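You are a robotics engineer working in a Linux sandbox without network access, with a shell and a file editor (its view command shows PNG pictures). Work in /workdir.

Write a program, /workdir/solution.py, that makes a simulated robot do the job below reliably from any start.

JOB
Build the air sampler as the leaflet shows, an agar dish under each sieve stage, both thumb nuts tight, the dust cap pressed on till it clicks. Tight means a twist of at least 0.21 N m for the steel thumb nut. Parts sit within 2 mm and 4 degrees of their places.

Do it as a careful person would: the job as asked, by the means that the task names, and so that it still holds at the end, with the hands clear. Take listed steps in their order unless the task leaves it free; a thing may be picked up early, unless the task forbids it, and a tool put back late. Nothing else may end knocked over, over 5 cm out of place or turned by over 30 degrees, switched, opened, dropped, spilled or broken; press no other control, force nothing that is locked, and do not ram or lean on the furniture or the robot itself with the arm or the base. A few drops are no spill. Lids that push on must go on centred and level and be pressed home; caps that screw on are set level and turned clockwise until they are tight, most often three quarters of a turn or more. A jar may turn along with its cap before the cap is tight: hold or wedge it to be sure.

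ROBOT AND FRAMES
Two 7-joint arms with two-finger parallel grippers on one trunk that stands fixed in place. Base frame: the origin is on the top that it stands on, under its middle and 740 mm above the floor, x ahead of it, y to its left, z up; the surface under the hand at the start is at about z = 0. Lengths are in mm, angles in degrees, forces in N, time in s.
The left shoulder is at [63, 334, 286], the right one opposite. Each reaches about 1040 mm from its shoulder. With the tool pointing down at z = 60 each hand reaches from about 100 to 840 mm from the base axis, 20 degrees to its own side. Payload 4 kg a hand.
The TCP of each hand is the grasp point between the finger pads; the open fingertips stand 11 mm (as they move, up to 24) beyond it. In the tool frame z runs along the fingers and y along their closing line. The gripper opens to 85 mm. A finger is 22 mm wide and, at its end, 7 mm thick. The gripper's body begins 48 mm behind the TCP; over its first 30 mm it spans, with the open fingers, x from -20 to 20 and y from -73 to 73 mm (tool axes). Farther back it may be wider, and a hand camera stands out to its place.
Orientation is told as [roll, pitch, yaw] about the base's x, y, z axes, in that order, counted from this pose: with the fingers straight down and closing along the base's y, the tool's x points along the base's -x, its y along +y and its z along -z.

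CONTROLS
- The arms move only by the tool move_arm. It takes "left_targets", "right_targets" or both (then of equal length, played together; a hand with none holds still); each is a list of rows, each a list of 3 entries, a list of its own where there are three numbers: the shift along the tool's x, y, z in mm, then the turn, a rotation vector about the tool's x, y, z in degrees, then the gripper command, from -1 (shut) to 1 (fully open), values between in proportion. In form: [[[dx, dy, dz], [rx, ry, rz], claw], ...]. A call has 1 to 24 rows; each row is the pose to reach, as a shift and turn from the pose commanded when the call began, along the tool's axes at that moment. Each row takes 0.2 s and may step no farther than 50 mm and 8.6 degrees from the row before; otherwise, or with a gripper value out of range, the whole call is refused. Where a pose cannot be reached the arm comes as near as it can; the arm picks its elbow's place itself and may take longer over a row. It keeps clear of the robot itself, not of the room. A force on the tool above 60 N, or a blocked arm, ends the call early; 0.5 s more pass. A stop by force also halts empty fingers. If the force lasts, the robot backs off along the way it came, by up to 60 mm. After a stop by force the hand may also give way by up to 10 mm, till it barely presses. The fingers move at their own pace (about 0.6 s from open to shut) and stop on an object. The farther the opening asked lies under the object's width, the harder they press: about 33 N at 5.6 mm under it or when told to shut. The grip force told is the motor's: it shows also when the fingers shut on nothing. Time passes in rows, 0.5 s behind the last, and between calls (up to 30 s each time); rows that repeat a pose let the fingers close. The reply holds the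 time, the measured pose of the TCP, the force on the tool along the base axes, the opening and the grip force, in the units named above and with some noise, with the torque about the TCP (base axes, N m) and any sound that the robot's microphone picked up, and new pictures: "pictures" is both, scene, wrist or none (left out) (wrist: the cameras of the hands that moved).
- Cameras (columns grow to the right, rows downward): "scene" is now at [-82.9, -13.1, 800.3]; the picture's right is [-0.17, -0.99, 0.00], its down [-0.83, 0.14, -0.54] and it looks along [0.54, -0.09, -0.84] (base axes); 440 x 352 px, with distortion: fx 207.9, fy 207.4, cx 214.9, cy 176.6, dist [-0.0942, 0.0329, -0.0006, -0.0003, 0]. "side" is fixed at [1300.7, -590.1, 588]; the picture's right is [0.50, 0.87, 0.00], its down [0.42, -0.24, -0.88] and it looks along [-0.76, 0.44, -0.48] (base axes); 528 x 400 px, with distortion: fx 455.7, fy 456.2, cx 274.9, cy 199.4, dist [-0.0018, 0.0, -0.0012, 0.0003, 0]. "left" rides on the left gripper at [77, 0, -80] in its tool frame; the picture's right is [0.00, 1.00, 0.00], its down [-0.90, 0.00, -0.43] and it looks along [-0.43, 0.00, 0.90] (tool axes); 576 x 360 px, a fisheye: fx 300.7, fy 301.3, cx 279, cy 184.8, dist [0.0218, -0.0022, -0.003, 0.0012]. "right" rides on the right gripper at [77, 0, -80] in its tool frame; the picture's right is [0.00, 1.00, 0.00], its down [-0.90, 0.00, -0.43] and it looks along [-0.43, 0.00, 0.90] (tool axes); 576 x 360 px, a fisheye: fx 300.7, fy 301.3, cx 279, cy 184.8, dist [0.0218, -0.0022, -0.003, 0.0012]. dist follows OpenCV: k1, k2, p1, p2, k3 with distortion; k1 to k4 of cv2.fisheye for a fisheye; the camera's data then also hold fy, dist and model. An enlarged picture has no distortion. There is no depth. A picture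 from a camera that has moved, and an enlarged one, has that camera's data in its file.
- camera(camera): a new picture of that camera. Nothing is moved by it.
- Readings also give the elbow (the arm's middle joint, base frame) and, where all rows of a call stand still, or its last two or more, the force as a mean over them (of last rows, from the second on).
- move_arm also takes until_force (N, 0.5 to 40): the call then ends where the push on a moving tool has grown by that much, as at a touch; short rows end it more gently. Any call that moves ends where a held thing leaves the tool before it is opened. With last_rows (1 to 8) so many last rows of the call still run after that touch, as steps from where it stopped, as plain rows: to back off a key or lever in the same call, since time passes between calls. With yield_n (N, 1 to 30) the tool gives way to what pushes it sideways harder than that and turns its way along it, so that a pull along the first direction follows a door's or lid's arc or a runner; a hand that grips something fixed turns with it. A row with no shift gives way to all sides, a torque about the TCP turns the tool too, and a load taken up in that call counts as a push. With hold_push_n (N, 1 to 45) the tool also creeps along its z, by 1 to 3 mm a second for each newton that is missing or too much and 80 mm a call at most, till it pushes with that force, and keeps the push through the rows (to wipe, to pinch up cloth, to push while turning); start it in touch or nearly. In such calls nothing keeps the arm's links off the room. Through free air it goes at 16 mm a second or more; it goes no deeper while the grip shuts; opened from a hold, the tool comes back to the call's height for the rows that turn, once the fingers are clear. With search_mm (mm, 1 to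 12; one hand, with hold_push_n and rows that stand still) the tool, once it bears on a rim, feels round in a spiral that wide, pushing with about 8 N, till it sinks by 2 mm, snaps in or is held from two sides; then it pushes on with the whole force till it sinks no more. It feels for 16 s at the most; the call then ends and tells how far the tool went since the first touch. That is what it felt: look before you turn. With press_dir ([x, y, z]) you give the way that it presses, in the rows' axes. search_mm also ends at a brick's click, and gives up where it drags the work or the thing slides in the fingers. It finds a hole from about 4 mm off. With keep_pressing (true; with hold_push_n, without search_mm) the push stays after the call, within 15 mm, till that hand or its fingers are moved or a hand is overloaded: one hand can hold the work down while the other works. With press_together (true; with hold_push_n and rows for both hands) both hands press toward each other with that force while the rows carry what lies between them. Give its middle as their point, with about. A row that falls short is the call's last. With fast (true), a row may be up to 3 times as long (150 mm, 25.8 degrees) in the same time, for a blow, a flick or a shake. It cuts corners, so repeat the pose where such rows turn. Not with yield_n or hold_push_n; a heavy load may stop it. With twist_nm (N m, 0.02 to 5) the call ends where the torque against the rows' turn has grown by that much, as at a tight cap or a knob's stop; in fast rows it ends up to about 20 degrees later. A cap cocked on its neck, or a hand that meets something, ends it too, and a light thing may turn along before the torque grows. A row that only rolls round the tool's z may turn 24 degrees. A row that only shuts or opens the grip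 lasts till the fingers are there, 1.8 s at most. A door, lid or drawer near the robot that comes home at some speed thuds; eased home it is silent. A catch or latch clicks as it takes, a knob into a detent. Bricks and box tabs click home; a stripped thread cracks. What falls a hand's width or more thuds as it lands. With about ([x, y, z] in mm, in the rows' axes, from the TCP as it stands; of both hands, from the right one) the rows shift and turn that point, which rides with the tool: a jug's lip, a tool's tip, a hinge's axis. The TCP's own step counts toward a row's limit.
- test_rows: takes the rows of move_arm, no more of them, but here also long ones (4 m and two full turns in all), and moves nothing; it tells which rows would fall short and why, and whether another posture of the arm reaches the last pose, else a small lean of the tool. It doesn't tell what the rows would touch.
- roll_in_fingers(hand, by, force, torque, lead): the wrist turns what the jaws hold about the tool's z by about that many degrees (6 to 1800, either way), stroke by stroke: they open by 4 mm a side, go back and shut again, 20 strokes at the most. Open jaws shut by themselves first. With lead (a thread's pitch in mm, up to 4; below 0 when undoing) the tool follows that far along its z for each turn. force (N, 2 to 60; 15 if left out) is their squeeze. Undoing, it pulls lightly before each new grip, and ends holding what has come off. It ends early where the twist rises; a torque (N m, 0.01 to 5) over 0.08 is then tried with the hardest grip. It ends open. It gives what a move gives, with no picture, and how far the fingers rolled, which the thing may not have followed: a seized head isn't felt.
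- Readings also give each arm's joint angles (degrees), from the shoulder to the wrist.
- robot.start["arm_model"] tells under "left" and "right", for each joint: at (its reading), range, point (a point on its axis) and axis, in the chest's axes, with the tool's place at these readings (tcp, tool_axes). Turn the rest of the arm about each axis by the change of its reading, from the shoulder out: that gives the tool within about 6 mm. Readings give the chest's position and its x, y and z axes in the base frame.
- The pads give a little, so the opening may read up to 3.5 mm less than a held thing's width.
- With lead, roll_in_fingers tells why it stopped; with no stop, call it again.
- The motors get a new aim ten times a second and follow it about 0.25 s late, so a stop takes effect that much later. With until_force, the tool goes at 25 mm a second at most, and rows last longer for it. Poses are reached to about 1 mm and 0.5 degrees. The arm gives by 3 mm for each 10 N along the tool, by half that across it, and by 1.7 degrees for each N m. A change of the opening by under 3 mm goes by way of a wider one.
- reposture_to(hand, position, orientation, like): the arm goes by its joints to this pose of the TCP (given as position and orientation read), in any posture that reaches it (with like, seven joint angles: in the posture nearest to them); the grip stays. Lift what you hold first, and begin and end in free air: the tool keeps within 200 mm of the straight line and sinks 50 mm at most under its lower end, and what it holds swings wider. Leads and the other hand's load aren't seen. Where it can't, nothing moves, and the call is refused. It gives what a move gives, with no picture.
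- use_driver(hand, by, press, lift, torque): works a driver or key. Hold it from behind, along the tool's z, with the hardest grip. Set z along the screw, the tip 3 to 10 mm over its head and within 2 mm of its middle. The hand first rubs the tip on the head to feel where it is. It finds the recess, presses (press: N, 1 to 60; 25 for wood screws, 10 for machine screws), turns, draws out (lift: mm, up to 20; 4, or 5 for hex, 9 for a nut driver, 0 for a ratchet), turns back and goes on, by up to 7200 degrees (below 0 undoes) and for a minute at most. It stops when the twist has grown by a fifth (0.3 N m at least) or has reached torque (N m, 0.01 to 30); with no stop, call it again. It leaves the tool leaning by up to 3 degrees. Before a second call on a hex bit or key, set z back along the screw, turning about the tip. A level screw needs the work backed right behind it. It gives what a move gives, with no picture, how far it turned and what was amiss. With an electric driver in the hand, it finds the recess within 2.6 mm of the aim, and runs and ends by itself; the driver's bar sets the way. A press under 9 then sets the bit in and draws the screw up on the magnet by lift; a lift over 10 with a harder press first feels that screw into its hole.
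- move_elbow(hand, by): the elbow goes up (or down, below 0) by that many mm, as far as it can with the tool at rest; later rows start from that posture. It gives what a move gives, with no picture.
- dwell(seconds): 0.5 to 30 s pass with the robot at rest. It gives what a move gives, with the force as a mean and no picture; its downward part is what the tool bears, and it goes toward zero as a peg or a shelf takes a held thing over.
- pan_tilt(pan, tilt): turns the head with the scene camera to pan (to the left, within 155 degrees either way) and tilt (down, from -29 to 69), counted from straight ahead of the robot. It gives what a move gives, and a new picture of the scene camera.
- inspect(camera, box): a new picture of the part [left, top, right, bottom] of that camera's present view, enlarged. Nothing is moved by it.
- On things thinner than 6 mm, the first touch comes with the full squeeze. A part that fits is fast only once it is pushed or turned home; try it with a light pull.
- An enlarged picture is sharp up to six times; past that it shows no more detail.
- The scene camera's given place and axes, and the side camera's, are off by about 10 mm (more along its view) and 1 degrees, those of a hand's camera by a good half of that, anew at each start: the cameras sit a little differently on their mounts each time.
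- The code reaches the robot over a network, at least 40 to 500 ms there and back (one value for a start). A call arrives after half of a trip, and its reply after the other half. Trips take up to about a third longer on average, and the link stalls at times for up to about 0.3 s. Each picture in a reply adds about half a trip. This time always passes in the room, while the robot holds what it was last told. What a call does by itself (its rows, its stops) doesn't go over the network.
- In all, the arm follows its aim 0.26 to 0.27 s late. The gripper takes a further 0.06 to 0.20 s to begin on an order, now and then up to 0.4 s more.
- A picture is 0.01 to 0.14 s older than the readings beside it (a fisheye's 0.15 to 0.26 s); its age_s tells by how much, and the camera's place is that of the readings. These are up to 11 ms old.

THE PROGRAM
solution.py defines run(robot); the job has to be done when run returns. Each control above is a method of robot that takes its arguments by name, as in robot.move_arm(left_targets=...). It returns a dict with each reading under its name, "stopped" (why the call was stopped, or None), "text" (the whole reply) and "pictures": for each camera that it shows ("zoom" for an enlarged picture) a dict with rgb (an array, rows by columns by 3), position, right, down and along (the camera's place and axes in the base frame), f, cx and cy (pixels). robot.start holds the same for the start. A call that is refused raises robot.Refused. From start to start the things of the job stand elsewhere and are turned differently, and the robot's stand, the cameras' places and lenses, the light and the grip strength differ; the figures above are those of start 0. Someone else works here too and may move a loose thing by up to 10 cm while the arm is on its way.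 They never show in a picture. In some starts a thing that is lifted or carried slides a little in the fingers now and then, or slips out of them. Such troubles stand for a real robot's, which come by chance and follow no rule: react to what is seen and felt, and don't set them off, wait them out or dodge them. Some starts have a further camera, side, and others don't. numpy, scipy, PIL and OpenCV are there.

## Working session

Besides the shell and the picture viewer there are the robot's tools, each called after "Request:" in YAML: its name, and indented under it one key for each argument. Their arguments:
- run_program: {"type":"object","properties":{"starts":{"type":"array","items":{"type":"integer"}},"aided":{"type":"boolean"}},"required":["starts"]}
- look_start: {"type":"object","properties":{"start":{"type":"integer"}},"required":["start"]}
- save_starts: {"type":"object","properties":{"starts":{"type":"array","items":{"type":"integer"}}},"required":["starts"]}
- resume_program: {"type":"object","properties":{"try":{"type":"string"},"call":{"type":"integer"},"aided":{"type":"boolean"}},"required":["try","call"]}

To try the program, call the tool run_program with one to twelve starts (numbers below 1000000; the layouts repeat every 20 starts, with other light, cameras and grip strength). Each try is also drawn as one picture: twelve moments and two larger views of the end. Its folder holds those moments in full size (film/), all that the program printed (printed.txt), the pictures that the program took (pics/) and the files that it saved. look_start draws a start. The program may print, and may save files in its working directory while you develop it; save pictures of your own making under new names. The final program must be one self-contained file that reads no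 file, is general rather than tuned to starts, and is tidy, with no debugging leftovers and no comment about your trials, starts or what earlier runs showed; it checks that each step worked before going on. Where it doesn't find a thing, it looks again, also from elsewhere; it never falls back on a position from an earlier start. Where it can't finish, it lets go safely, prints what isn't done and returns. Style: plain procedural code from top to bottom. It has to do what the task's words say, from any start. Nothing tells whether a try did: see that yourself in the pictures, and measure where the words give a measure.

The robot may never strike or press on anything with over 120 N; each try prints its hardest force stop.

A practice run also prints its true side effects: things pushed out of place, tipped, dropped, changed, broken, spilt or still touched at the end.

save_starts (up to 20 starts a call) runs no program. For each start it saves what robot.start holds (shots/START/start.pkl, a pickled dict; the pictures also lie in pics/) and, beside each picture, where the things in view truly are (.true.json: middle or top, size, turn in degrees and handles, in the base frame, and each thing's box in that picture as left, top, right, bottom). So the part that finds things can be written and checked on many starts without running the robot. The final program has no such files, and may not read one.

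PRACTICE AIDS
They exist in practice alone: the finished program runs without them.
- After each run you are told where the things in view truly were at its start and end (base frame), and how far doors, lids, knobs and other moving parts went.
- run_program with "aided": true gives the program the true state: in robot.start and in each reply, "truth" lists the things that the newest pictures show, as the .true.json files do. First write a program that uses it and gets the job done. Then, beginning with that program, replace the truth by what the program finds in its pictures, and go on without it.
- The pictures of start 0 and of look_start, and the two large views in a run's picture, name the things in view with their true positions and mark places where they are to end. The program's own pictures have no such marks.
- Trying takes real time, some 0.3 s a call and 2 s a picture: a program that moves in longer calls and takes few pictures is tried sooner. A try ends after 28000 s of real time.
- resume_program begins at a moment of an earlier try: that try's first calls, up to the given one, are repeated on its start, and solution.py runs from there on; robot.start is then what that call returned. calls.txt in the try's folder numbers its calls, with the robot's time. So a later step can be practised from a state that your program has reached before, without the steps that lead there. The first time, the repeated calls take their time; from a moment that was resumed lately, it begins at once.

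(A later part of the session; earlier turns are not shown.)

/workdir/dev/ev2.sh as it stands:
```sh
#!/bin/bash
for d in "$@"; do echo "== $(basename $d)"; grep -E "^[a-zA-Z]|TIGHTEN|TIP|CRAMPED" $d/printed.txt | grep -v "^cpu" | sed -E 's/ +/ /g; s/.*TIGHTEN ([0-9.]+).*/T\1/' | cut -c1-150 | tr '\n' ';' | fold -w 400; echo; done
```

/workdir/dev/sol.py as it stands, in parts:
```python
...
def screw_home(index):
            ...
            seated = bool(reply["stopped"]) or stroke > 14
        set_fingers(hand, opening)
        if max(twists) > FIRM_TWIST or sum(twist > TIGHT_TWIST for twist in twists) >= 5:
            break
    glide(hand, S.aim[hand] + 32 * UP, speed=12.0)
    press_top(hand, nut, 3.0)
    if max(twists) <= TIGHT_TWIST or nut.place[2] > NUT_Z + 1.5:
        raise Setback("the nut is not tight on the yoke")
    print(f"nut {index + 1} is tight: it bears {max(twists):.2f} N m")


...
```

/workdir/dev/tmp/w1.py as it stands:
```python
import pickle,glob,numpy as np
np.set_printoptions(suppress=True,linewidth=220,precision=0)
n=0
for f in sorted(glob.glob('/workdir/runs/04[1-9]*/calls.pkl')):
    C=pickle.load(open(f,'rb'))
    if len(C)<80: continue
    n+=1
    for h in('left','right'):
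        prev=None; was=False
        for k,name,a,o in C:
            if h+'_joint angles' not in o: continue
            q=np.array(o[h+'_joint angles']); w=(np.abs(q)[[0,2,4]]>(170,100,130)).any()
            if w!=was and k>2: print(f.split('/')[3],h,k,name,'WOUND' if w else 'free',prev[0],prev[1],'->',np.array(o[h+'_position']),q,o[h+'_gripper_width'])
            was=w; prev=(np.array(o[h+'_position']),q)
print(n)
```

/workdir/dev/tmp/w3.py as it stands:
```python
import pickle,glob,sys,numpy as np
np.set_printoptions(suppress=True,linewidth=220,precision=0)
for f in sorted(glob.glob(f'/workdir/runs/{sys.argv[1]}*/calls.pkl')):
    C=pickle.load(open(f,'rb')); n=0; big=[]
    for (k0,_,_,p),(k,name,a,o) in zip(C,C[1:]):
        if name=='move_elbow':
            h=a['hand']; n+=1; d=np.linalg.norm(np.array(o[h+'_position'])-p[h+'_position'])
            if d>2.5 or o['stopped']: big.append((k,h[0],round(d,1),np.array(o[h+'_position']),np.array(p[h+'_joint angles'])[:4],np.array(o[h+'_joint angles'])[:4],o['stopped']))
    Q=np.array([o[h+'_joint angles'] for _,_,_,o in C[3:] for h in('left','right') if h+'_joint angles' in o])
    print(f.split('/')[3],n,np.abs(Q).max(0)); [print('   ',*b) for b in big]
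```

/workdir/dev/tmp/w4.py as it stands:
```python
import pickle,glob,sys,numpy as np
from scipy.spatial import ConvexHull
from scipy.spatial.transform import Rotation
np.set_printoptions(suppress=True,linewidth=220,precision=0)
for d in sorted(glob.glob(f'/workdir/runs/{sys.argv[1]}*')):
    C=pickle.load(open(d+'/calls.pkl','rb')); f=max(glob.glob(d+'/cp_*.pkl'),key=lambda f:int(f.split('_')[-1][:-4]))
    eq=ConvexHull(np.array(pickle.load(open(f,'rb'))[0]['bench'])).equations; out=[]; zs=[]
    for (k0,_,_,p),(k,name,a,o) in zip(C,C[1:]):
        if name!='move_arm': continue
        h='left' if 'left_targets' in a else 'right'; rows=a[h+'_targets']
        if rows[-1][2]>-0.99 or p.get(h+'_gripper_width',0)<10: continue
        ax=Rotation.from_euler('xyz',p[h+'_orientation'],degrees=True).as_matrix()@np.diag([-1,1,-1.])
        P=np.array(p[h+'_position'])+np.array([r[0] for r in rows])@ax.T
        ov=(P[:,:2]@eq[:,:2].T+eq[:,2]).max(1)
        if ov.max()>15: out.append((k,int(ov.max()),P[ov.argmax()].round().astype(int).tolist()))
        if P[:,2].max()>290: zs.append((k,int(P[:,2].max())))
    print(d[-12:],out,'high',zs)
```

Request:
run_program:
  starts: [201,207,213,218,221,227,233,238,200,202,203,217]
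  aided: true

```text
start 201: the program ran to its end; ended at 1655 s after 724 calls; force stops 0; side effects: none; picture: runs/042_start201/film.png
truly, at the start (base frame, mm): agar dish middle [363.0, 75.0, 7.0], turned -43.0 degrees; blue sieve stage middle [320.0, -4.0, 13.0], turned -147.0 degrees; agar dish middle [267.0, 181.0, 7.0], turned 97.0 degrees; green sieve stage middle [56.0, 211.0, 13.0], turned 31.0 degrees; agar dish middle [225.0, 380.0, 7.0], turned 91.0 degrees; yellow sieve stage middle [237.0, -330.0, 13.0], turned -53.0 degrees; agar dish middle [208.0, 479.0, 7.0], turned 54.0 degrees; orange sieve stage middle [343.0, -232.0, 13.0], turned -94.0 degrees; agar dish middle [365.0, 401.0, 7.0], turned 85.0 degrees; red sieve stage middle [157.0, -238.0, 13.0], turned -29.0 degrees; inlet cone middle [299.0, 373.0, 28.0], turned -180.0 degrees; black yoke middle [127.0, -89.0, 5.0], turned 152.0 degrees; steel thumb nut middle [106.0, 96.0, 8.0], turned 73.0 degrees; steel thumb nut middle [284.0, 79.0, 8.0], turned -21.0 degrees; white dust cap middle [139.0, 206.0, 8.0], turned -135.0 degrees
truly, at the end (base frame, mm): agar dish middle [185.0, 51.0, 58.0], turned -43.0 degrees; blue sieve stage middle [185.0, 50.0, 43.0], turned -147.0 degrees; agar dish middle [185.0, 50.0, 37.0], turned 86.0 degrees; green sieve stage middle [185.0, 50.0, 64.0], turned 59.0 degrees; agar dish middle [186.0, 50.0, 79.0], turned 2.0 degrees; yellow sieve stage middle [185.0, 50.0, 85.0], turned -34.0 degrees; agar dish middle [185.0, 50.0, 121.0], turned -52.0 degrees; orange sieve stage middle [185.0, 50.0, 106.0], turned -69.0 degrees; agar dish middle [185.0, 50.0, 100.0], turned 24.0 degrees; red sieve stage middle [185.0,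 50.0, 127.0], turned -80.0 degrees; inlet cone middle [185.0, 50.0, 163.0], turned 158.0 degrees; black yoke middle [186.0, 50.0, 171.0], turned -90.0 degrees; steel thumb nut middle [185.0, 115.0, 183.0], turned 46.0 degrees; steel thumb nut middle [185.0, -15.0, 183.0], turned 107.0 degrees; white dust cap middle [185.0, 50.0, 187.0], turned -75.0 degrees
nged by as much as p [185.6, 51.1, 207.1] F [-0.5, 0.0, 1.2] T [0.04, 0.03, -0.02] w 24.3 {'heard': 'snap'}
#717 t1640 pressed True True off [0.47 0.1  0.2 ]
#720 t1643 locate cap True [186.08  51.51 179.    49.8 ] sup 0.7 true- [-1.08 -1.51  0.    0.  ]
#720 t1643 CHECKPOINT cap
the cap has clicked
#720 t1643 CHECKPOINT RECOVER
   #723 t1652.1 move_elbow {'hand': 'right', 'by': 10.0} stop:  p [463.2, -447.7, 423.2] F [-0.1, -0.8, 0.2] T [0.0, 0.01, 0.03] w 38.9 
#724 t1655 END
cpu 105 rss 409

start 207: the program ran to its end; ended at 2211 s after 1052 calls; force stops 0; side effects: none; picture: runs/042_start207/film.png
truly, at the start (base frame, mm): agar dish middle [383.0, -64.0, 7.0], turned 138.0 degrees; blue sieve stage middle [247.0, -342.0, 13.0], turned -104.0 degrees; agar dish middle [316.0, -39.0, 7.0], turned -110.0 degrees; green sieve stage middle [355.0, -294.0, 13.0], turned -34.0 degrees; agar dish middle [267.0, 249.0, 7.0], turned 67.0 degrees; yellow sieve stage middle [258.0, -114.0, 13.0], turned 105.0 degrees; agar dish middle [260.0, 142.0, 7.0], turned 151.0 degrees; orange sieve stage middle [84.0, -136.0, 13.0], turned -3.0 degrees; agar dish middle [144.0, 518.0, 7.0], turned -166.0 degrees; red sieve stage middle [158.0, -232.0, 13.0], turned -5.0 degrees; inlet cone middle [365.0, 414.0, 28.0], turned -163.0 degrees; black yoke middle [59.0, 151.0, 5.0], turned -142.0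 degrees; steel thumb nut middle [280.0, 438.0, 8.0], turned 153.0 degrees; steel thumb nut middle [172.0, 266.0, 8.0], turned 128.0 degrees; white dust cap middle [367.0, 149.0, 8.0], turned -128.0 degrees
truly, at the end (base frame, mm): agar dish middle [184.0, 50.0, 100.0], turned 149.0 degrees; blue sieve stage middle [185.0, 50.0, 43.0], turned -63.0 degrees; agar dish middle [185.0, 51.0, 58.0], turned -79.0 degrees; green sieve stage middle [184.0, 51.0, 64.0], turned 7.0 degrees; agar dish middle [185.0, 50.0, 79.0], turned 47.0 degrees; yellow sieve stage middle [185.0, 51.0, 85.0], turned 106.0 degrees; agar dish middle [186.0, 50.0, 37.0], turned -179.0 degrees; orange sieve stage middle [185.0, 50.0, 106.0], turned 20.0 degrees; agar dish middle [185.0, 51.0, 121.0], turned -46.0 degrees; red sieve stage middle [185.0, 50.0, 127.0], turned -64.0 degrees; inlet cone middle [185.0, 50.0, 163.0], turned 158.0 degrees; black yoke middle [184.0, 51.0, 171.0], turned -90.0 degrees; steel thumb nut middle [185.0, 115.0, 183.0], turned -135.0 degrees; steel thumb nut middle [185.0, -15.0, 183.0], turned -97.0 degrees; white dust cap middle [185.0, 50.0, 187.0], turned -132.0 degrees
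 1.2  -3.04]
#1047 t2199 locate cap True [184.69  50.32 179.    50.  ] sup 0.73 true- [ 0.31 -0.32  0.    0.  ]
#1047 t2199 CHECKPOINT cap
the cap has clicked
#1047 t2199 CHECKPOINT RECOVER
   #1050 t2207.1 move_elbow {'hand': 'right', 'by': 10.0} stop:  p [461.1, -447.5, 418.3] F [0.0, -0.4, 0.0] T [0.02, -0.02, 0.0] w 37.2 
   #1052 t2211.3 move_elbow {'hand': 'right', 'by': 10.0} stop:  p [245.5, -550.9, 420.8] F [-0.5, -0.1, -0.1] T [0.01, 0.01, 0.03] w 37.2 
#1052 t2211 END
cpu 98 rss 410

start 213: the program ran to its end; ended at 2201 s after 1033 calls; force stops 0; side effects: none; picture: runs/042_start213/film.png
truly, at the start (base frame, mm): agar dish middle [133.0, -5.0, 7.0], turned -137.0 degrees; blue sieve stage middle [319.0, -345.0, 13.0], turned -151.0 degrees; agar dish middle [305.0, -180.0, 7.0], turned -125.0 degrees; green sieve stage middle [101.0, -209.0, 13.0], turned -143.0 degrees; agar dish middle [183.0, 260.0, 7.0], turned 158.0 degrees; yellow sieve stage middle [143.0, -567.0, 13.0], turned -42.0 degrees; agar dish middle [168.0, 343.0, 7.0], turned 118.0 degrees; orange sieve stage middle [164.0, -353.0, 13.0], turned 145.0 degrees; agar dish middle [173.0, 68.0, 7.0], turned 153.0 degrees; red sieve stage middle [243.0, -467.0, 13.0], turned 147.0 degrees; inlet cone middle [390.0, -148.0, 28.0], turned -104.0 degrees; black yoke middle [40.0, 162.0, 5.0], turned 69.0 degrees; steel thumb nut middle [339.0, -76.0, 8.0], turned -154.0 degrees; steel thumb nut middle [274.0, -73.0, 8.0], turned -43.0 degrees; white dust cap middle [320.0, 80.0, 8.0], turned -62.0 degrees
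truly, at the end (base frame, mm): agar dish middle [185.0, -149.0, 58.0], turned -167.0 degrees; blue sieve stage middle [185.0, -150.0, 43.0], turned -168.0 degrees; agar dish middle [185.0, -150.0, 37.0], turned -155.0 degrees; green sieve stage middle [185.0, -150.0, 64.0], turned 131.0 degrees; agar dish middle [186.0, -150.0, 100.0], turned -140.0 degrees; yellow sieve stage middle [185.0, -150.0, 85.0], turned -167.0 degrees; agar dish middle [186.0, -150.0, 121.0], turned -170.0 degrees; orange sieve stage middle [185.0, -150.0, 106.0], turned 99.0 degrees; agar dish middle [186.0, -151.0, 79.0], turned 173.0 degrees; red sieve stage middle [185.0, -150.0, 127.0], turned 132.0 degrees; inlet cone middle [186.0, -150.0, 163.0], turned -95.0 degrees; black yoke middle [186.0, -149.0, 171.0], turned -90.0 degrees; steel thumb nut middle [185.0, -215.0, 183.0], turned -119.0 degrees; steel thumb nut middle [185.0, -85.0, 183.0], turned -43.0 degrees; white dust cap middle [186.0, -150.0, 187.0], turned -73.0 degrees
 0.58 true- [0.5  0.6  0.32 0.  ]
#1023 t2178 settle err [-0.37 -0.03 -0.62 -0.11  0.  ]
   #1024 t2183.4 move_arm {'until_force': 17.0} stop:  p [185.3, -150.0, 205.8] F [-0.4, 3.1, 13.2] T [0.05, 0.03, -0.01] w 23.9 {'heard': 'snap'}
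#1027 t2187 pressed True True off [ 0.3  -0.72 -0.82]
#1030 t2190 locate cap True [ 185.57 -150.46  179.    -50.1 ] sup 0.71 true- [0.43 0.46 0.   0.  ]
#1030 t2190 CHECKPOINT cap
the cap has clicked
#1030 t2190 CHECKPOINT RECOVER
#1033 t2200 END
cpu 103 rss 410

start 218: the program ran to its end; ended at 1625 s after 689 calls; force stops 0; side effects: none; picture: runs/042_start218/film.png
truly, at the start (base frame, mm): agar dish middle [392.0, -40.0, 7.0], turned 143.0 degrees; blue sieve stage middle [362.0, -338.0, 13.0], turned -25.0 degrees; agar dish middle [358.0, 360.0, 7.0], turned -73.0 degrees; green sieve stage middle [78.0, -151.0, 13.0], turned 51.0 degrees; agar dish middle [308.0, 211.0, 7.0], turned 169.0 degrees; yellow sieve stage middle [233.0, -279.0, 13.0], turned -112.0 degrees; agar dish middle [323.0, 72.0, 7.0], turned -31.0 degrees; orange sieve stage middle [242.0, 87.0, 13.0], turned 158.0 degrees; agar dish middle [170.0, 390.0, 7.0], turned 112.0 degrees; red sieve stage middle [353.0, -234.0, 13.0], turned 20.0 degrees; inlet cone middle [271.0, -93.0, 28.0], turned 58.0 degrees; black yoke middle [126.0, 135.0, 5.0], turned 114.0 degrees; steel thumb nut middle [119.0, -4.0, 8.0], turned 1.0 degrees; steel thumb nut middle [5.0, 192.0, 8.0], turned 50.0 degrees; white dust cap middle [365.0, 160.0, 8.0], turned -115.0 degrees
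truly, at the end (base frame, mm): agar dish middle [186.0, -50.0, 58.0], turned 143.0 degrees; blue sieve stage middle [185.0, -50.0, 43.0], turned -9.0 degrees; agar dish middle [186.0, -50.0, 121.0], turned -132.0 degrees; green sieve stage middle [185.0, -51.0, 64.0], turned 151.0 degrees; agar dish middle [186.0, -51.0, 79.0], turned 149.0 degrees; yellow sieve stage middle [186.0, -50.0, 85.0], turned -92.0 degrees; agar dish middle [185.0, -51.0, 37.0], turned -51.0 degrees; orange sieve stage middle [185.0, -50.0, 106.0], turned 57.0 degrees; agar dish middle [186.0, -50.0, 100.0], turned -176.0 degrees; red sieve stage middle [186.0, -50.0, 127.0], turned 30.0 degrees; inlet cone middle [186.0, -50.0, 163.0], turned 58.0 degrees; black yoke middle [185.0, -50.0, 171.0], turned -90.0 degrees; steel thumb nut middle [185.0, 15.0, 183.0], turned -171.0 degrees; steel thumb nut middle [185.0, -115.0, 183.0], turned 19.0 degrees; white dust cap middle [186.0, -50.0, 187.0], turned -134.0 degrees
05  0.13  0.4   0.01 -0.1 ]
   #683 t1612.1 move_arm {'until_force': 17.0} stop: stopped in row 21 (left hand): the force on the tool changed by as much as  p [187.0, -51.5, 205.9] F [-0.1, 0.3, 0.3] T [-0.03, 0.0, 0.03] w 24.0 {'heard': 'snap'}
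#683 t1612 pressed True True off [ 0.67 -0.51 -0.11]
#686 t1615 locate cap True [185.7  -50.01 179.   -49.7 ] sup 0.67 true- [0.3  0.01 0.   0.  ]
#686 t1615 CHECKPOINT cap
the cap has clicked
#686 t1615 CHECKPOINT RECOVER
#689 t1625 END
cpu 92 rss 411

start 221: the program ran to its end; ended at 1583 s after 702 calls; force stops 0; side effects: none; picture: runs/042_start221/film.png
truly, at the start (base frame, mm): agar dish middle [363.0, 75.0, 7.0], turned -43.0 degrees; blue sieve stage middle [320.0, -4.0, 13.0], turned -147.0 degrees; agar dish middle [267.0, 181.0, 7.0], turned 97.0 degrees; green sieve stage middle [56.0, 211.0, 13.0], turned 31.0 degrees; agar dish middle [225.0, 380.0, 7.0], turned 91.0 degrees; yellow sieve stage middle [237.0, -330.0, 13.0], turned -53.0 degrees; agar dish middle [208.0, 479.0, 7.0], turned 54.0 degrees; orange sieve stage middle [343.0, -232.0, 13.0], turned -94.0 degrees; agar dish middle [365.0, 401.0, 7.0], turned 85.0 degrees; red sieve stage middle [157.0, -238.0, 13.0], turned -29.0 degrees; inlet cone middle [299.0, 373.0, 28.0], turned -180.0 degrees; black yoke middle [127.0, -89.0, 5.0], turned 152.0 degrees; steel thumb nut middle [106.0, 96.0, 8.0], turned 73.0 degrees; steel thumb nut middle [284.0, 79.0, 8.0], turned -21.0 degrees; white dust cap middle [139.0, 206.0, 8.0], turned -135.0 degrees
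truly, at the end (base frame, mm): agar dish middle [186.0, 50.0, 58.0], turned -43.0 degrees; blue sieve stage middle [185.0, 50.0, 43.0], turned -147.0 degrees; agar dish middle [185.0, 50.0, 37.0], turned 77.0 degrees; green sieve stage middle [185.0, 50.0, 64.0], turned 65.0 degrees; agar dish middle [185.0, 50.0, 79.0], turned 2.0 degrees; yellow sieve stage middle [185.0, 50.0, 85.0], turned -34.0 degrees; agar dish middle [185.0, 50.0, 121.0], turned -48.0 degrees; orange sieve stage middle [185.0, 50.0, 106.0], turned -64.0 degrees; agar dish middle [185.0, 50.0, 100.0], turned 24.0 degrees; red sieve stage middle [185.0, 50.0, 127.0], turned -79.0 degrees; inlet cone middle [186.0, 50.0, 163.0], turned 158.0 degrees; black yoke middle [185.0, 51.0, 171.0], turned -90.0 degrees; steel thumb nut middle [185.0, 115.0, 183.0], turned 47.0 degrees; steel thumb nut middle [185.0, -15.0, 183.0], turned 107.0 degrees; white dust cap middle [186.0, 50.0, 187.0], turned -75.0 degrees
0.37  0.79 -0.  ]
#697 t1569 locate cap True [186.99  49.88 179.    49.9 ] sup 0.7 true- [-0.99  0.12  0.    0.  ]
#697 t1569 CHECKPOINT cap
the cap has clicked
#697 t1569 CHECKPOINT RECOVER
   #700 t1578.6 move_elbow {'hand': 'right', 'by': 10.0} stop:  p [464.6, -448.6, 419.7] F [-0.2, 0.8, -0.1] T [-0.01, -0.01, 0.02] w 38.2 
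   #702 t1582.6 move_elbow {'hand': 'right', 'by': 10.0} stop:  p [248.8, -551.1, 419.2] F [-0.2, -0.6, 0.6] T [0.03, 0.01, 0.02] w 38.2 
#702 t1583 END
cpu 90 rss 409

start 227: the program ran to its end; ended at 1723 s after 716 calls; force stops 0; side effects: none; picture: runs/042_start227/film.png
truly, at the start (base frame, mm): agar dish middle [383.0, -64.0, 7.0], turned 138.0 degrees; blue sieve stage middle [247.0, -342.0, 13.0], turned -104.0 degrees; agar dish middle [316.0, -39.0, 7.0], turned -110.0 degrees; green sieve stage middle [355.0, -294.0, 13.0], turned -34.0 degrees; agar dish middle [267.0, 249.0, 7.0], turned 67.0 degrees; yellow sieve stage middle [258.0, -114.0, 13.0], turned 105.0 degrees; agar dish middle [260.0, 142.0, 7.0], turned 151.0 degrees; orange sieve stage middle [84.0, -136.0, 13.0], turned -3.0 degrees; agar dish middle [144.0, 518.0, 7.0], turned -166.0 degrees; red sieve stage middle [158.0, -232.0, 13.0], turned -5.0 degrees; inlet cone middle [365.0, 414.0, 28.0], turned -163.0 degrees; black yoke middle [59.0, 151.0, 5.0], turned -142.0 degrees; steel thumb nut middle [280.0, 438.0, 8.0], turned 153.0 degrees; steel thumb nut middle [172.0, 266.0, 8.0], turned 128.0 degrees; white dust cap middle [367.0, 149.0, 8.0], turned -128.0 degrees
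truly, at the end (base frame, mm): agar dish middle [185.0, 50.0, 100.0], turned 149.0 degrees; blue sieve stage middle [185.0, 50.0, 43.0], turned -64.0 degrees; agar dish middle [185.0, 50.0, 58.0], turned -80.0 degrees; green sieve stage middle [184.0, 50.0, 64.0], turned 6.0 degrees; agar dish middle [184.0, 51.0, 79.0], turned 47.0 degrees; yellow sieve stage middle [184.0, 50.0, 85.0], turned 105.0 degrees; agar dish middle [185.0, 50.0, 37.0], turned -179.0 degrees; orange sieve stage middle [184.0, 50.0, 106.0], turned 16.0 degrees; agar dish middle [185.0, 50.0, 121.0], turned -47.0 degrees; red sieve stage middle [185.0, 50.0, 127.0], turned -56.0 degrees; inlet cone middle [185.0, 50.0, 163.0], turned 126.0 degrees; black yoke middle [185.0, 51.0, 171.0], turned -90.0 degrees; steel thumb nut middle [185.0, -15.0, 183.0], turned -42.0 degrees; steel thumb nut middle [185.0, 115.0, 183.0], turned -90.0 degrees; white dust cap middle [185.0, 50.0, 187.0], turned -137.0 degrees
 [0.52 0.22 0.1 ]
#711 t1711 locate cap True [185.25  50.22 179.    49.9 ] sup 0.67 true- [-0.25 -0.22  0.    0.  ]
#711 t1711 CHECKPOINT cap
the cap has clicked
#711 t1711 CHECKPOINT RECOVER
   #714 t1718.6 move_elbow {'hand': 'right', 'by': 10.0} stop:  p [461.3, -444.9, 421.8] F [-0.3, 0.6, 0.1] T [-0.01, 0.01, 0.02] w 37.5 
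   #716 t1722.7 move_elbow {'hand': 'right', 'by': 10.0} stop:  p [247.1, -553.5, 423.0] F [-0.1, 0.5, 0.6] T [-0.01, -0.03, 0.02] w 37.5 
#716 t1723 END
cpu 92 rss 444

start 233: the program ran to its end; ended at 1850 s after 774 calls; force stops 0; side effects: none; picture: runs/042_start233/film.png
truly, at the start (base frame, mm): agar dish middle [133.0, -5.0, 7.0], turned -136.0 degrees; blue sieve stage middle [319.0, -345.0, 13.0], turned -151.0 degrees; agar dish middle [305.0, -180.0, 7.0], turned -125.0 degrees; green sieve stage middle [101.0, -209.0, 13.0], turned -143.0 degrees; agar dish middle [183.0, 260.0, 7.0], turned 158.0 degrees; yellow sieve stage middle [143.0, -567.0, 13.0], turned -42.0 degrees; agar dish middle [168.0, 343.0, 7.0], turned 118.0 degrees; orange sieve stage middle [165.0, -353.0, 13.0], turned 145.0 degrees; agar dish middle [173.0, 68.0, 7.0], turned 153.0 degrees; red sieve stage middle [243.0, -467.0, 13.0], turned 147.0 degrees; inlet cone middle [390.0, -148.0, 28.0], turned -104.0 degrees; black yoke middle [40.0, 162.0, 5.0], turned 69.0 degrees; steel thumb nut middle [339.0, -75.0, 8.0], turned -154.0 degrees; steel thumb nut middle [274.0, -73.0, 8.0], turned -43.0 degrees; white dust cap middle [320.0, 80.0, 8.0], turned -62.0 degrees
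truly, at the end (base frame, mm): agar dish middle [185.0, -150.0, 58.0], turned -46.0 degrees; blue sieve stage middle [185.0, -150.0, 43.0], turned -165.0 degrees; agar dish middle [186.0, -150.0, 37.0], turned -130.0 degrees; green sieve stage middle [185.0, -151.0, 64.0], turned 131.0 degrees; agar dish middle [185.0, -150.0, 121.0], turned 164.0 degrees; yellow sieve stage middle [185.0, -151.0, 85.0], turned -170.0 degrees; agar dish middle [185.0, -151.0, 100.0], turned -171.0 degrees; orange sieve stage middle [185.0, -151.0, 106.0], turned 84.0 degrees; agar dish middle [186.0, -151.0, 79.0], turned 173.0 degrees; red sieve stage middle [185.0, -151.0, 127.0], turned 31.0 degrees; inlet cone middle [185.0, -151.0, 163.0], turned -95.0 degrees; black yoke middle [186.0, -151.0, 171.0], turned -90.0 degrees; steel thumb nut middle [185.0, -85.0, 183.0], turned -108.0 degrees; steel thumb nut middle [185.0, -215.0, 183.0], turned -39.0 degrees; white dust cap middle [185.0, -151.0, 187.0], turned -73.0 degrees
} stop:  p [185.5, -152.6, 206.6] F [0.2, 3.0, 15.8] T [0.14, 0.01, -0.02] w 24.0 {'heard': 'snap'}
#767 t1836 pressed True True off [ 0.63 -0.73  0.4 ]
#770 t1839 locate cap True [ 185.83 -150.68  179.    -49.9 ] sup 0.69 true- [-0.83 -0.32  0.    0.  ]
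#770 t1839 CHECKPOINT cap
the cap has clicked
#770 t1839 CHECKPOINT RECOVER
   #774 t1850.4 move_elbow {'hand': 'left', 'by': 10.0} stop:  p [246.9, 551.8, 419.8] F [-0.1, 0.1, 0.3] T [-0.01, 0.02, -0.02] w 38.1 
#774 t1850 END
cpu 116 rss 450

start 238: the program ran to its end; ended at 1859 s after 889 calls; force stops 0; side effects: none; picture: runs/042_start238/film.png
truly, at the start (base frame, mm): agar dish middle [392.0, -40.0, 7.0], turned 143.0 degrees; blue sieve stage middle [362.0, -338.0, 13.0], turned -25.0 degrees; agar dish middle [358.0, 360.0, 7.0], turned -73.0 degrees; green sieve stage middle [78.0, -151.0, 13.0], turned 51.0 degrees; agar dish middle [308.0, 211.0, 7.0], turned 169.0 degrees; yellow sieve stage middle [233.0, -279.0, 13.0], turned -112.0 degrees; agar dish middle [323.0, 72.0, 7.0], turned -31.0 degrees; orange sieve stage middle [242.0, 87.0, 13.0], turned 158.0 degrees; agar dish middle [170.0, 390.0, 7.0], turned 112.0 degrees; red sieve stage middle [353.0, -234.0, 13.0], turned 20.0 degrees; inlet cone middle [271.0, -93.0, 28.0], turned 58.0 degrees; black yoke middle [126.0, 135.0, 5.0], turned 114.0 degrees; steel thumb nut middle [119.0, -4.0, 8.0], turned 1.0 degrees; steel thumb nut middle [5.0, 192.0, 8.0], turned 50.0 degrees; white dust cap middle [365.0, 160.0, 8.0], turned -115.0 degrees
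truly, at the end (base frame, mm): agar dish middle [185.0, -50.0, 58.0], turned 143.0 degrees; blue sieve stage middle [185.0, -50.0, 43.0], turned -8.0 degrees; agar dish middle [185.0, -50.0, 121.0], turned -132.0 degrees; green sieve stage middle [186.0, -50.0, 64.0], turned 151.0 degrees; agar dish middle [186.0, -50.0, 79.0], turned 149.0 degrees; yellow sieve stage middle [185.0, -50.0, 85.0], turned -92.0 degrees; agar dish middle [185.0, -51.0, 37.0], turned -40.0 degrees; orange sieve stage middle [185.0, -50.0, 106.0], turned 58.0 degrees; agar dish middle [185.0, -50.0, 100.0], turned -176.0 degrees; red sieve stage middle [185.0, -50.0, 127.0], turned 30.0 degrees; inlet cone middle [185.0, -50.0, 163.0], turned 79.0 degrees; black yoke middle [186.0, -50.0, 171.0], turned -90.0 degrees; steel thumb nut middle [185.0, 15.0, 183.0], turned 179.0 degrees; steel thumb nut middle [185.0, -115.0, 183.0], turned 18.0 degrees; white dust cap middle [185.0, -50.0, 187.0], turned -132.0 degrees
.4 -0. ] sup 0.55 true- [0.18 1.07 0.7  0.  ]
#880 t1839 settle err [-0.13 -1.58  1.   -0.03  0.1 ]
   #881 t1844.2 move_arm {'until_force': 17.0} stop:  p [186.4, -52.0, 203.9] F [-1.5, 3.0, 13.5] T [0.08, -0.01, -0.03] w 23.7 {'heard': 'snap'}
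#883 t1846 pressed True True off [-0.29 -0.15 -2.5 ]
#886 t1849 locate cap True [184.12 -50.38 179.   -50.1 ] sup 0.66 true- [0.88 0.38 0.   0.  ]
#886 t1849 CHECKPOINT cap
the cap has clicked
#886 t1849 CHECKPOINT RECOVER
#889 t1859 END
cpu 90 rss 410

start 200: the program ran to its end; ended at 1599 s after 664 calls; force stops 0; side effects: none; picture: runs/042_start200/film.png
truly, at the start (base frame, mm): agar dish middle [376.0, -269.0, 7.0], turned 4.0 degrees; blue sieve stage middle [382.0, -169.0, 13.0], turned 137.0 degrees; agar dish middle [818.0, -157.0, 7.0], turned -12.0 degrees; green sieve stage middle [285.0, -156.0, 13.0], turned 27.0 degrees; agar dish middle [704.0, -190.0, 7.0], turned -173.0 degrees; yellow sieve stage middle [236.0, -319.0, 13.0], turned 104.0 degrees; agar dish middle [933.0, -51.0, 7.0], turned -35.0 degrees; orange sieve stage middle [117.0, -169.0, 13.0], turned -142.0 degrees; agar dish middle [728.0, -389.0, 7.0], turned -9.0 degrees; red sieve stage middle [552.0, -79.0, 13.0], turned -76.0 degrees; inlet cone middle [542.0, -282.0, 28.0], turned -34.0 degrees; black yoke middle [811.0, 42.0, 5.0], turned -85.0 degrees; steel thumb nut middle [714.0, -127.0, 8.0], turned -48.0 degrees; steel thumb nut middle [848.0, -316.0, 8.0], turned -48.0 degrees; white dust cap middle [736.0, -277.0, 8.0], turned -37.0 degrees; sampler leaflet middle [405.0, 120.0, 133.0], turned 13.0 degrees
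truly, at the end (base frame, mm): agar dish middle [550.0, -185.0, 58.0], turned 30.0 degrees; blue sieve stage middle [549.0, -185.0, 43.0], turned 135.0 degrees; agar dish middle [550.0, -185.0, 79.0], turned 14.0 degrees; green sieve stage middle [549.0, -186.0, 64.0], turned 28.0 degrees; agar dish middle [549.0, -185.0, 37.0], turned -174.0 degrees; yellow sieve stage middle [550.0, -185.0, 85.0], turned 141.0 degrees; agar dish middle [550.0, -185.0, 121.0], turned -178.0 degrees; orange sieve stage middle [550.0, -185.0, 106.0], turned -174.0 degrees; agar dish middle [550.0, -185.0, 100.0], turned 41.0 degrees; red sieve stage middle [550.0, -185.0, 127.0], turned -116.0 degrees; inlet cone middle [550.0, -185.0, 163.0], turned 66.0 degrees; black yoke middle [550.0, -186.0, 171.0], turned 180.0 degrees; steel thumb nut middle [615.0, -185.0, 183.0], turned 19.0 degrees; steel thumb nut middle [485.0, -185.0, 183.0], turned 116.0 degrees; white dust cap middle [550.0, -185.0, 187.0], turned 4.0 degrees; sampler leaflet middle [405.0, 120.0, 133.0], turned 13.0 degrees
1] sup 0.49 true- [0.22 0.63 0.   0.  ]
#651 t1572 settle err [ 0.02 -0.24 -0.31  0.09  0.  ]
   #652 t1577.0 move_arm {'until_force': 17.0} stop:  p [550.4, -186.1, 206.1] F [-2.0, -0.3, 15.2] T [-0.01, 0.07, -0.01] w 22.7 {'heard': 'snap'}
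#655 t1581 pressed True True off [ 0.43  0.46 -0.11]
#658 t1584 locate cap True [ 549.67 -186.53  179.     40.1 ] sup 0.69 true- [0.33 1.53 0.   0.  ]
#658 t1584 CHECKPOINT cap
the cap has clicked
#658 t1584 CHECKPOINT RECOVER
#664 t1598 END
cpu 82 rss 364

start 202: the program ran to its end; ended at 1233 s after 581 calls; force stops 0; side effects: none; picture: runs/042_start202/film.png
truly, at the start (base frame, mm): agar dish middle [577.0, -356.0, 7.0], turned -169.0 degrees; blue sieve stage middle [297.0, -212.0, 13.0], turned -157.0 degrees; agar dish middle [991.0, -329.0, 7.0], turned 67.0 degrees; green sieve stage middle [450.0, -315.0, 13.0], turned 81.0 degrees; agar dish middle [524.0, -276.0, 7.0], turned 162.0 degrees; yellow sieve stage middle [176.0, -348.0, 13.0], turned 31.0 degrees; agar dish middle [663.0, -90.0, 7.0], turned -171.0 degrees; orange sieve stage middle [175.0, -112.0, 13.0], turned -167.0 degrees; agar dish middle [845.0, -359.0, 7.0], turned 159.0 degrees; red sieve stage middle [521.0, -108.0, 13.0], turned -118.0 degrees; inlet cone middle [695.0, -193.0, 28.0], turned -114.0 degrees; black yoke middle [866.0, 5.0, 5.0], turned -177.0 degrees; steel thumb nut middle [790.0, -255.0, 8.0], turned -59.0 degrees; steel thumb nut middle [648.0, -354.0, 8.0], turned 134.0 degrees; white dust cap middle [699.0, -358.0, 8.0], turned 24.0 degrees; sampler leaflet middle [521.0, 155.0, 133.0], turned -14.0 degrees
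truly, at the end (base frame, mm): agar dish middle [550.0, -185.0, 79.0], turned -129.0 degrees; blue sieve stage middle [550.0, -185.0, 43.0], turned -147.0 degrees; agar dish middle [550.0, -185.0, 121.0], turned -162.0 degrees; green sieve stage middle [550.0, -185.0, 64.0], turned 121.0 degrees; agar dish middle [550.0, -185.0, 37.0], turned -58.0 degrees; yellow sieve stage middle [551.0, -185.0, 85.0], turned 78.0 degrees; agar dish middle [550.0, -185.0, 58.0], turned -161.0 degrees; orange sieve stage middle [551.0, -185.0, 106.0], turned -177.0 degrees; agar dish middle [551.0, -185.0, 100.0], turned -161.0 degrees; red sieve stage middle [550.0, -185.0, 127.0], turned -158.0 degrees; inlet cone middle [550.0, -185.0, 163.0], turned -104.0 degrees; black yoke middle [549.0, -186.0, 171.0], turned -180.0 degrees; steel thumb nut middle [485.0, -185.0, 183.0], turned 33.0 degrees; steel thumb nut middle [615.0, -185.0, 183.0], turned -133.0 degrees; white dust cap middle [550.0, -185.0, 187.0], turned 63.0 degrees; sampler leaflet middle [521.0, 155.0, 133.0], turned -14.0 degrees
15 -0.4  -0.17  0.2 ]
   #572 t1217.3 move_arm {'until_force': 17.0} stop: stopped in row 21 (right hand): the force on the tool changed by as much as p [549.8, -185.5, 206.9] F [-0.5, 0.1, 1.1] T [-0.05, 0.0, -0.01] w 23.8 {'heard': 'snap'}
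#572 t1217 pressed True True off [-0.11  0.69  0.4 ]
#575 t1220 locate cap True [ 549.71 -185.22  179.     39.8 ] sup 0.69 true- [0.29 0.22 0.   0.  ]
#575 t1220 CHECKPOINT cap
the cap has clicked
#575 t1220 CHECKPOINT RECOVER
#581 t1233 END
cpu 68 rss 363

start 203: the program ran to its end; ended at 1187 s after 538 calls; force stops 0; side effects: none; picture: runs/042_start203/film.png
truly, at the start (base frame, mm): agar dish middle [824.0, -187.0, 7.0], turned 24.0 degrees; blue sieve stage middle [201.0, -340.0, 13.0], turned 53.0 degrees; agar dish middle [677.0, -180.0, 7.0], turned 120.0 degrees; green sieve stage middle [162.0, -215.0, 13.0], turned 43.0 degrees; agar dish middle [744.0, -277.0, 7.0], turned -95.0 degrees; yellow sieve stage middle [307.0, -148.0, 13.0], turned -114.0 degrees; agar dish middle [493.0, -372.0, 7.0], turned 116.0 degrees; orange sieve stage middle [581.0, -336.0, 13.0], turned 141.0 degrees; agar dish middle [899.0, -216.0, 7.0], turned -63.0 degrees; red sieve stage middle [260.0, -19.0, 13.0], turned -56.0 degrees; inlet cone middle [418.0, -29.0, 28.0], turned -98.0 degrees; black yoke middle [885.0, -323.0, 5.0], turned -177.0 degrees; steel thumb nut middle [690.0, -323.0, 8.0], turned -36.0 degrees; steel thumb nut middle [438.0, -117.0, 8.0], turned 171.0 degrees; white dust cap middle [660.0, -55.0, 8.0], turned 77.0 degrees; sampler leaflet middle [471.0, 168.0, 133.0], turned 11.0 degrees
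truly, at the end (base frame, mm): agar dish middle [450.0, -185.0, 79.0], turned 54.0 degrees; blue sieve stage middle [450.0, -185.0, 43.0], turned 92.0 degrees; agar dish middle [450.0, -185.0, 58.0], turned 150.0 degrees; green sieve stage middle [450.0, -185.0, 64.0], turned 30.0 degrees; agar dish middle [451.0, -185.0, 121.0], turned -55.0 degrees; yellow sieve stage middle [450.0, -185.0, 85.0], turned 136.0 degrees; agar dish middle [451.0, -185.0, 37.0], turned 166.0 degrees; orange sieve stage middle [451.0, -185.0, 106.0], turned -178.0 degrees; agar dish middle [451.0, -185.0, 100.0], turned -33.0 degrees; red sieve stage middle [451.0, -185.0, 127.0], turned -57.0 degrees; inlet cone middle [451.0, -185.0, 163.0], turned -98.0 degrees; black yoke middle [451.0, -185.0, 171.0], turned -180.0 degrees; steel thumb nut middle [385.0, -185.0, 183.0], turned 67.0 degrees; steel thumb nut middle [515.0, -185.0, 183.0], turned 167.0 degrees; white dust cap middle [451.0, -185.0, 187.0], turned 97.0 degrees; sampler leaflet middle [471.0, 168.0, 133.0], turned 11.0 degrees
0.61 -0.12 -0.1 ]
   #529 t1171.7 move_arm {'until_force': 17.0} stop: stopped in row 21 (right hand): the force on the tool changed by as much as p [452.7, -184.4, 206.2] F [0.6, -0.1, 1.3] T [-0.01, -0.02, 0.01] w 24.2 {'heard': 'snap'}
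#529 t1172 pressed True True off [ 0.32 -0.09 -0.31]
#532 t1174 locate cap True [ 451.78 -184.42  179.     39.9 ] sup 0.7 true- [-0.78 -0.58  0.    0.  ]
#532 t1174 CHECKPOINT cap
the cap has clicked
#532 t1174 CHECKPOINT RECOVER
#538 t1187 END
cpu 66 rss 364

start 217: the program ran to its end; ended at 1256 s after 573 calls; force stops 0; side effects: none; picture: runs/042_start217/film.png
truly, at the start (base frame, mm): agar dish middle [963.0, -322.0, 7.0], turned -38.0 degrees; blue sieve stage middle [204.0, -294.0, 13.0], turned 142.0 degrees; agar dish middle [846.0, -128.0, 7.0], turned 89.0 degrees; green sieve stage middle [433.0, -77.0, 13.0], turned 55.0 degrees; agar dish middle [786.0, -246.0, 7.0], turned 131.0 degrees; yellow sieve stage middle [463.0, -296.0, 13.0], turned -29.0 degrees; agar dish middle [758.0, -316.0, 7.0], turned 55.0 degrees; orange sieve stage middle [402.0, -171.0, 13.0], turned 40.0 degrees; agar dish middle [651.0, -313.0, 7.0], turned -132.0 degrees; red sieve stage middle [268.0, -176.0, 13.0], turned -171.0 degrees; inlet cone middle [561.0, -338.0, 28.0], turned -7.0 degrees; black yoke middle [698.0, -35.0, 5.0], turned -92.0 degrees; steel thumb nut middle [661.0, -153.0, 8.0], turned -105.0 degrees; steel thumb nut middle [756.0, -125.0, 8.0], turned -179.0 degrees; white dust cap middle [639.0, -380.0, 8.0], turned -44.0 degrees; sampler leaflet middle [422.0, 109.0, 133.0], turned 8.0 degrees
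truly, at the end (base frame, mm): agar dish middle [550.0, -186.0, 100.0], turned 126.0 degrees; blue sieve stage middle [550.0, -185.0, 43.0], turned 173.0 degrees; agar dish middle [550.0, -185.0, 121.0], turned 117.0 degrees; green sieve stage middle [550.0, -186.0, 64.0], turned 35.0 degrees; agar dish middle [550.0, -186.0, 58.0], turned -114.0 degrees; yellow sieve stage middle [550.0, -186.0, 85.0], turned 72.0 degrees; agar dish middle [551.0, -186.0, 79.0], turned 96.0 degrees; orange sieve stage middle [550.0, -185.0, 106.0], turned -89.0 degrees; agar dish middle [550.0, -186.0, 37.0], turned -132.0 degrees; red sieve stage middle [550.0, -185.0, 127.0], turned -170.0 degrees; inlet cone middle [549.0, -185.0, 163.0], turned 33.0 degrees; black yoke middle [550.0, -186.0, 171.0], turned 180.0 degrees; steel thumb nut middle [615.0, -185.0, 183.0], turned -3.0 degrees; steel thumb nut middle [485.0, -185.0, 183.0], turned -97.0 degrees; white dust cap middle [549.0, -185.0, 187.0], turned -3.0 degrees; sampler leaflet middle [422.0, 109.0, 133.0], turned 8.0 degrees
sup 0.5 true- [-0.41 -0.78 -0.6   0.  ]
#560 t1232 settle err [ 0.95 -0.74  0.4  -0.08 -0.1 ]
   #561 t1237.3 move_arm {'until_force': 17.0} stop:  p [549.6, -184.8, 206.9] F [-2.0, -0.2, 14.5] T [-0.04, 0.09, 0.02] w 23.6 {'heard': 'snap'}
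#564 t1240 pressed True True off [0.03 0.19 0.41]
#567 t1243 locate cap True [ 549.2  -183.87  179.     40.1 ] sup 0.69 true- [-0.2  -1.13  0.    0.  ]
#567 t1243 CHECKPOINT cap
the cap has clicked
#567 t1243 CHECKPOINT RECOVER
#573 t1256 END
cpu 71 rss 363
```

```bash
cd /workdir/dev; ./ev2.sh ../runs/042_* | sed -E 's/T0\.[0-9]+;//g; s/ is tight: it bears//g'; cd tmp; python3 w1.py | cut -c1-200; python3 w3.py 042; python3 w4.py 042
```

```text
== 042_start200
the fingers closed to 0 mm on the yoke;the yoke has slipped out of the fingers;the nut has slipped out of the fingers;#405 t941 TIP lying nut [-1.09 -0.02 34.11];#420 t972 TIP nut [ 5.57 0. 30.43];the nut has slipped out of the fingers;nut 1 0.34 N m;nut 2 0.38 N m;nut 1 0.39 N m;the cap has clicked;
== 042_start201
the dish is not where it was;the dish has slipped out of the fingers;nut 1 0.40 N m;nut 2 0.40 N m;nut 1 0.36 N m;the cap has clicked;
== 042_start202
the orange is not where it was;the orange needs another grasp;nut 1 0.34 N m;nut 2 0.35 N m;nut 1 0.38 N m;the cap has clicked;
== 042_start203
nut 1 0.37 N m;nut 2 0.40 N m;nut 1 0.34 N m;the cap has clicked;
== 042_start207
the red has slipped out of the fingers;the cone has slipped out of the fingers;nut 1 0.31 N m;nut 2 0.28 N m;nut 1 0.32 N m;the cap has clicked;
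== 042_start213
#173 t441 APPROACH green left [ 100. -209. 30. 35. 0.] open 62 skew 0 CRAMPED merit 10.7;the right hand fell short of its goal;nut 1 0.30 N m;nut 2 0.28 N m;nut 1 0.32 N m;the cap has clicked;
== 042_start217
#290 t601 APPROACH nut right [ 661. -152. 35. 350. -8.] open 36 skew 0 CRAMPED merit 13.1;nut 1 0.35 N m;nut 2 0.40 N m;nut 1 0.38 N m;the cap has clicked;
== 042_start218
nut 1 0.38 N m;nut 2 0.40 N m;nut 1 0.37 N m;the cap has clicked;
== 042_start221
nut 1 0.34 N m;nut 2 0.36 N m;nut 1 0.35 N m;the cap has clicked;
== 042_start227
the nut has slipped out of the fingers;#499 t1146 TIP nut [ 5.97 -0.04 30.6 ];nut 1 0.38 N m;nut 2 0.34 N m;nut 1 0.48 N m;the cap has clicked;
== 042_start233
the dish is not where it was;#185 t450 APPROACH green left [ 102. -208. 30. 35. 0.] open 62 skew 0 CRAMPED merit 11.5;the dish has slipped out of the fingers;the red has slipped out of the fingers;the left hand fell short of its goal;nut 1 0.38 N m;nut 2 0.36 N m;nut 1 0.34 N m;the cap has clicked;
== 042_start238
nut 1 0.35 N m;nut 2 0.29 N m;nut 1 0.31 N m;the cap has clicked;
24
042_start200 9 [ 70.  79.  64. 141.  68. 103. 151.]
042_start201 39 [115.  76.  66. 143.  50. 105. 141.]
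042_start202 11 [ 88.  83.  63. 141.  41. 103. 144.]
042_start203 2 [ 60.  78.  49. 141.  39. 102. 124.]
042_start207 36 [121.  76.  65. 141.  82. 113. 152.]
042_start213 28 [127.  72.  67. 142.  46. 111. 161.]
042_start217 3 [ 71.  76.  64. 141.  40. 102. 143.]
042_start218 24 [105.  76.  65. 138.  38. 111. 134.]
042_start221 39 [113.  75.  65. 143.  36. 104. 129.]
042_start227 30 [119.  75.  68. 141.  86. 110. 158.]
    502 r 6.6 [381. -24.  42.] [64. 65. 43. 70.] [55. 61. 24. 69.] None
042_start233 40 [130.  71.  66. 143.  57. 111. 138.]
042_start238 21 [109.  75.  61. 139.  45. 111. 133.]
    82 r 4.2 [ 642. -466.  414.] [-4. 41. 49. 34.] [-11.  39.  25.  34.] None
042_start200 [(421, 47, [390, -390, 56]), (422, 68, [429, -417, 54])] high []
042_start201 [] high []
042_start202 [] high []
042_start203 [] high []
042_start207 [] high []
042_start213 [(230, 54, [307, -468, 111]), (231, 54, [318, -449, 109])] high []
042_start217 [] high []
042_start218 [] high []
042_start221 [] high []
042_start227 [(501, 19, [399, -100, 55])] high []
042_start233 [(248, 55, [306, -472, 110]), (249, 56, [319, -452, 108]), (421, 19, [311, -397, 110])] high []
042_start238 [] high []
```

```bash
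cd /workdir; ls; ls runs | tail -15; cat dev/build.sh; wc -l dev/src/*.py
```

```text
__pycache__
dev
pics
runs
shots
solution.py
start0
041_start198
041_start199
041_start205
042_start200
042_start201
042_start202
042_start203
042_start207
042_start213
042_start217
042_start218
042_start221
042_start227
042_start233
042_start238
#!/bin/bash
cd /workdir; cat dev/src/*.py > dev/sol.py; cat dev/sol.py ${1:+dev/hooks.py dev/$1} > solution.py; python3 -m py_compile solution.py && wc -l dev/sol.py; python3 -m pyflakes dev/sol.py 2>/dev/null
  117 dev/src/10_head.py
  235 dev/src/20_geom.py
  310 dev/src/30_move.py
  508 dev/src/40_see.py
  310 dev/src/50_stock.py
  254 dev/src/60_handle.py
  275 dev/src/70_build.py
   59 dev/src/90_run.py
 2068 total
```

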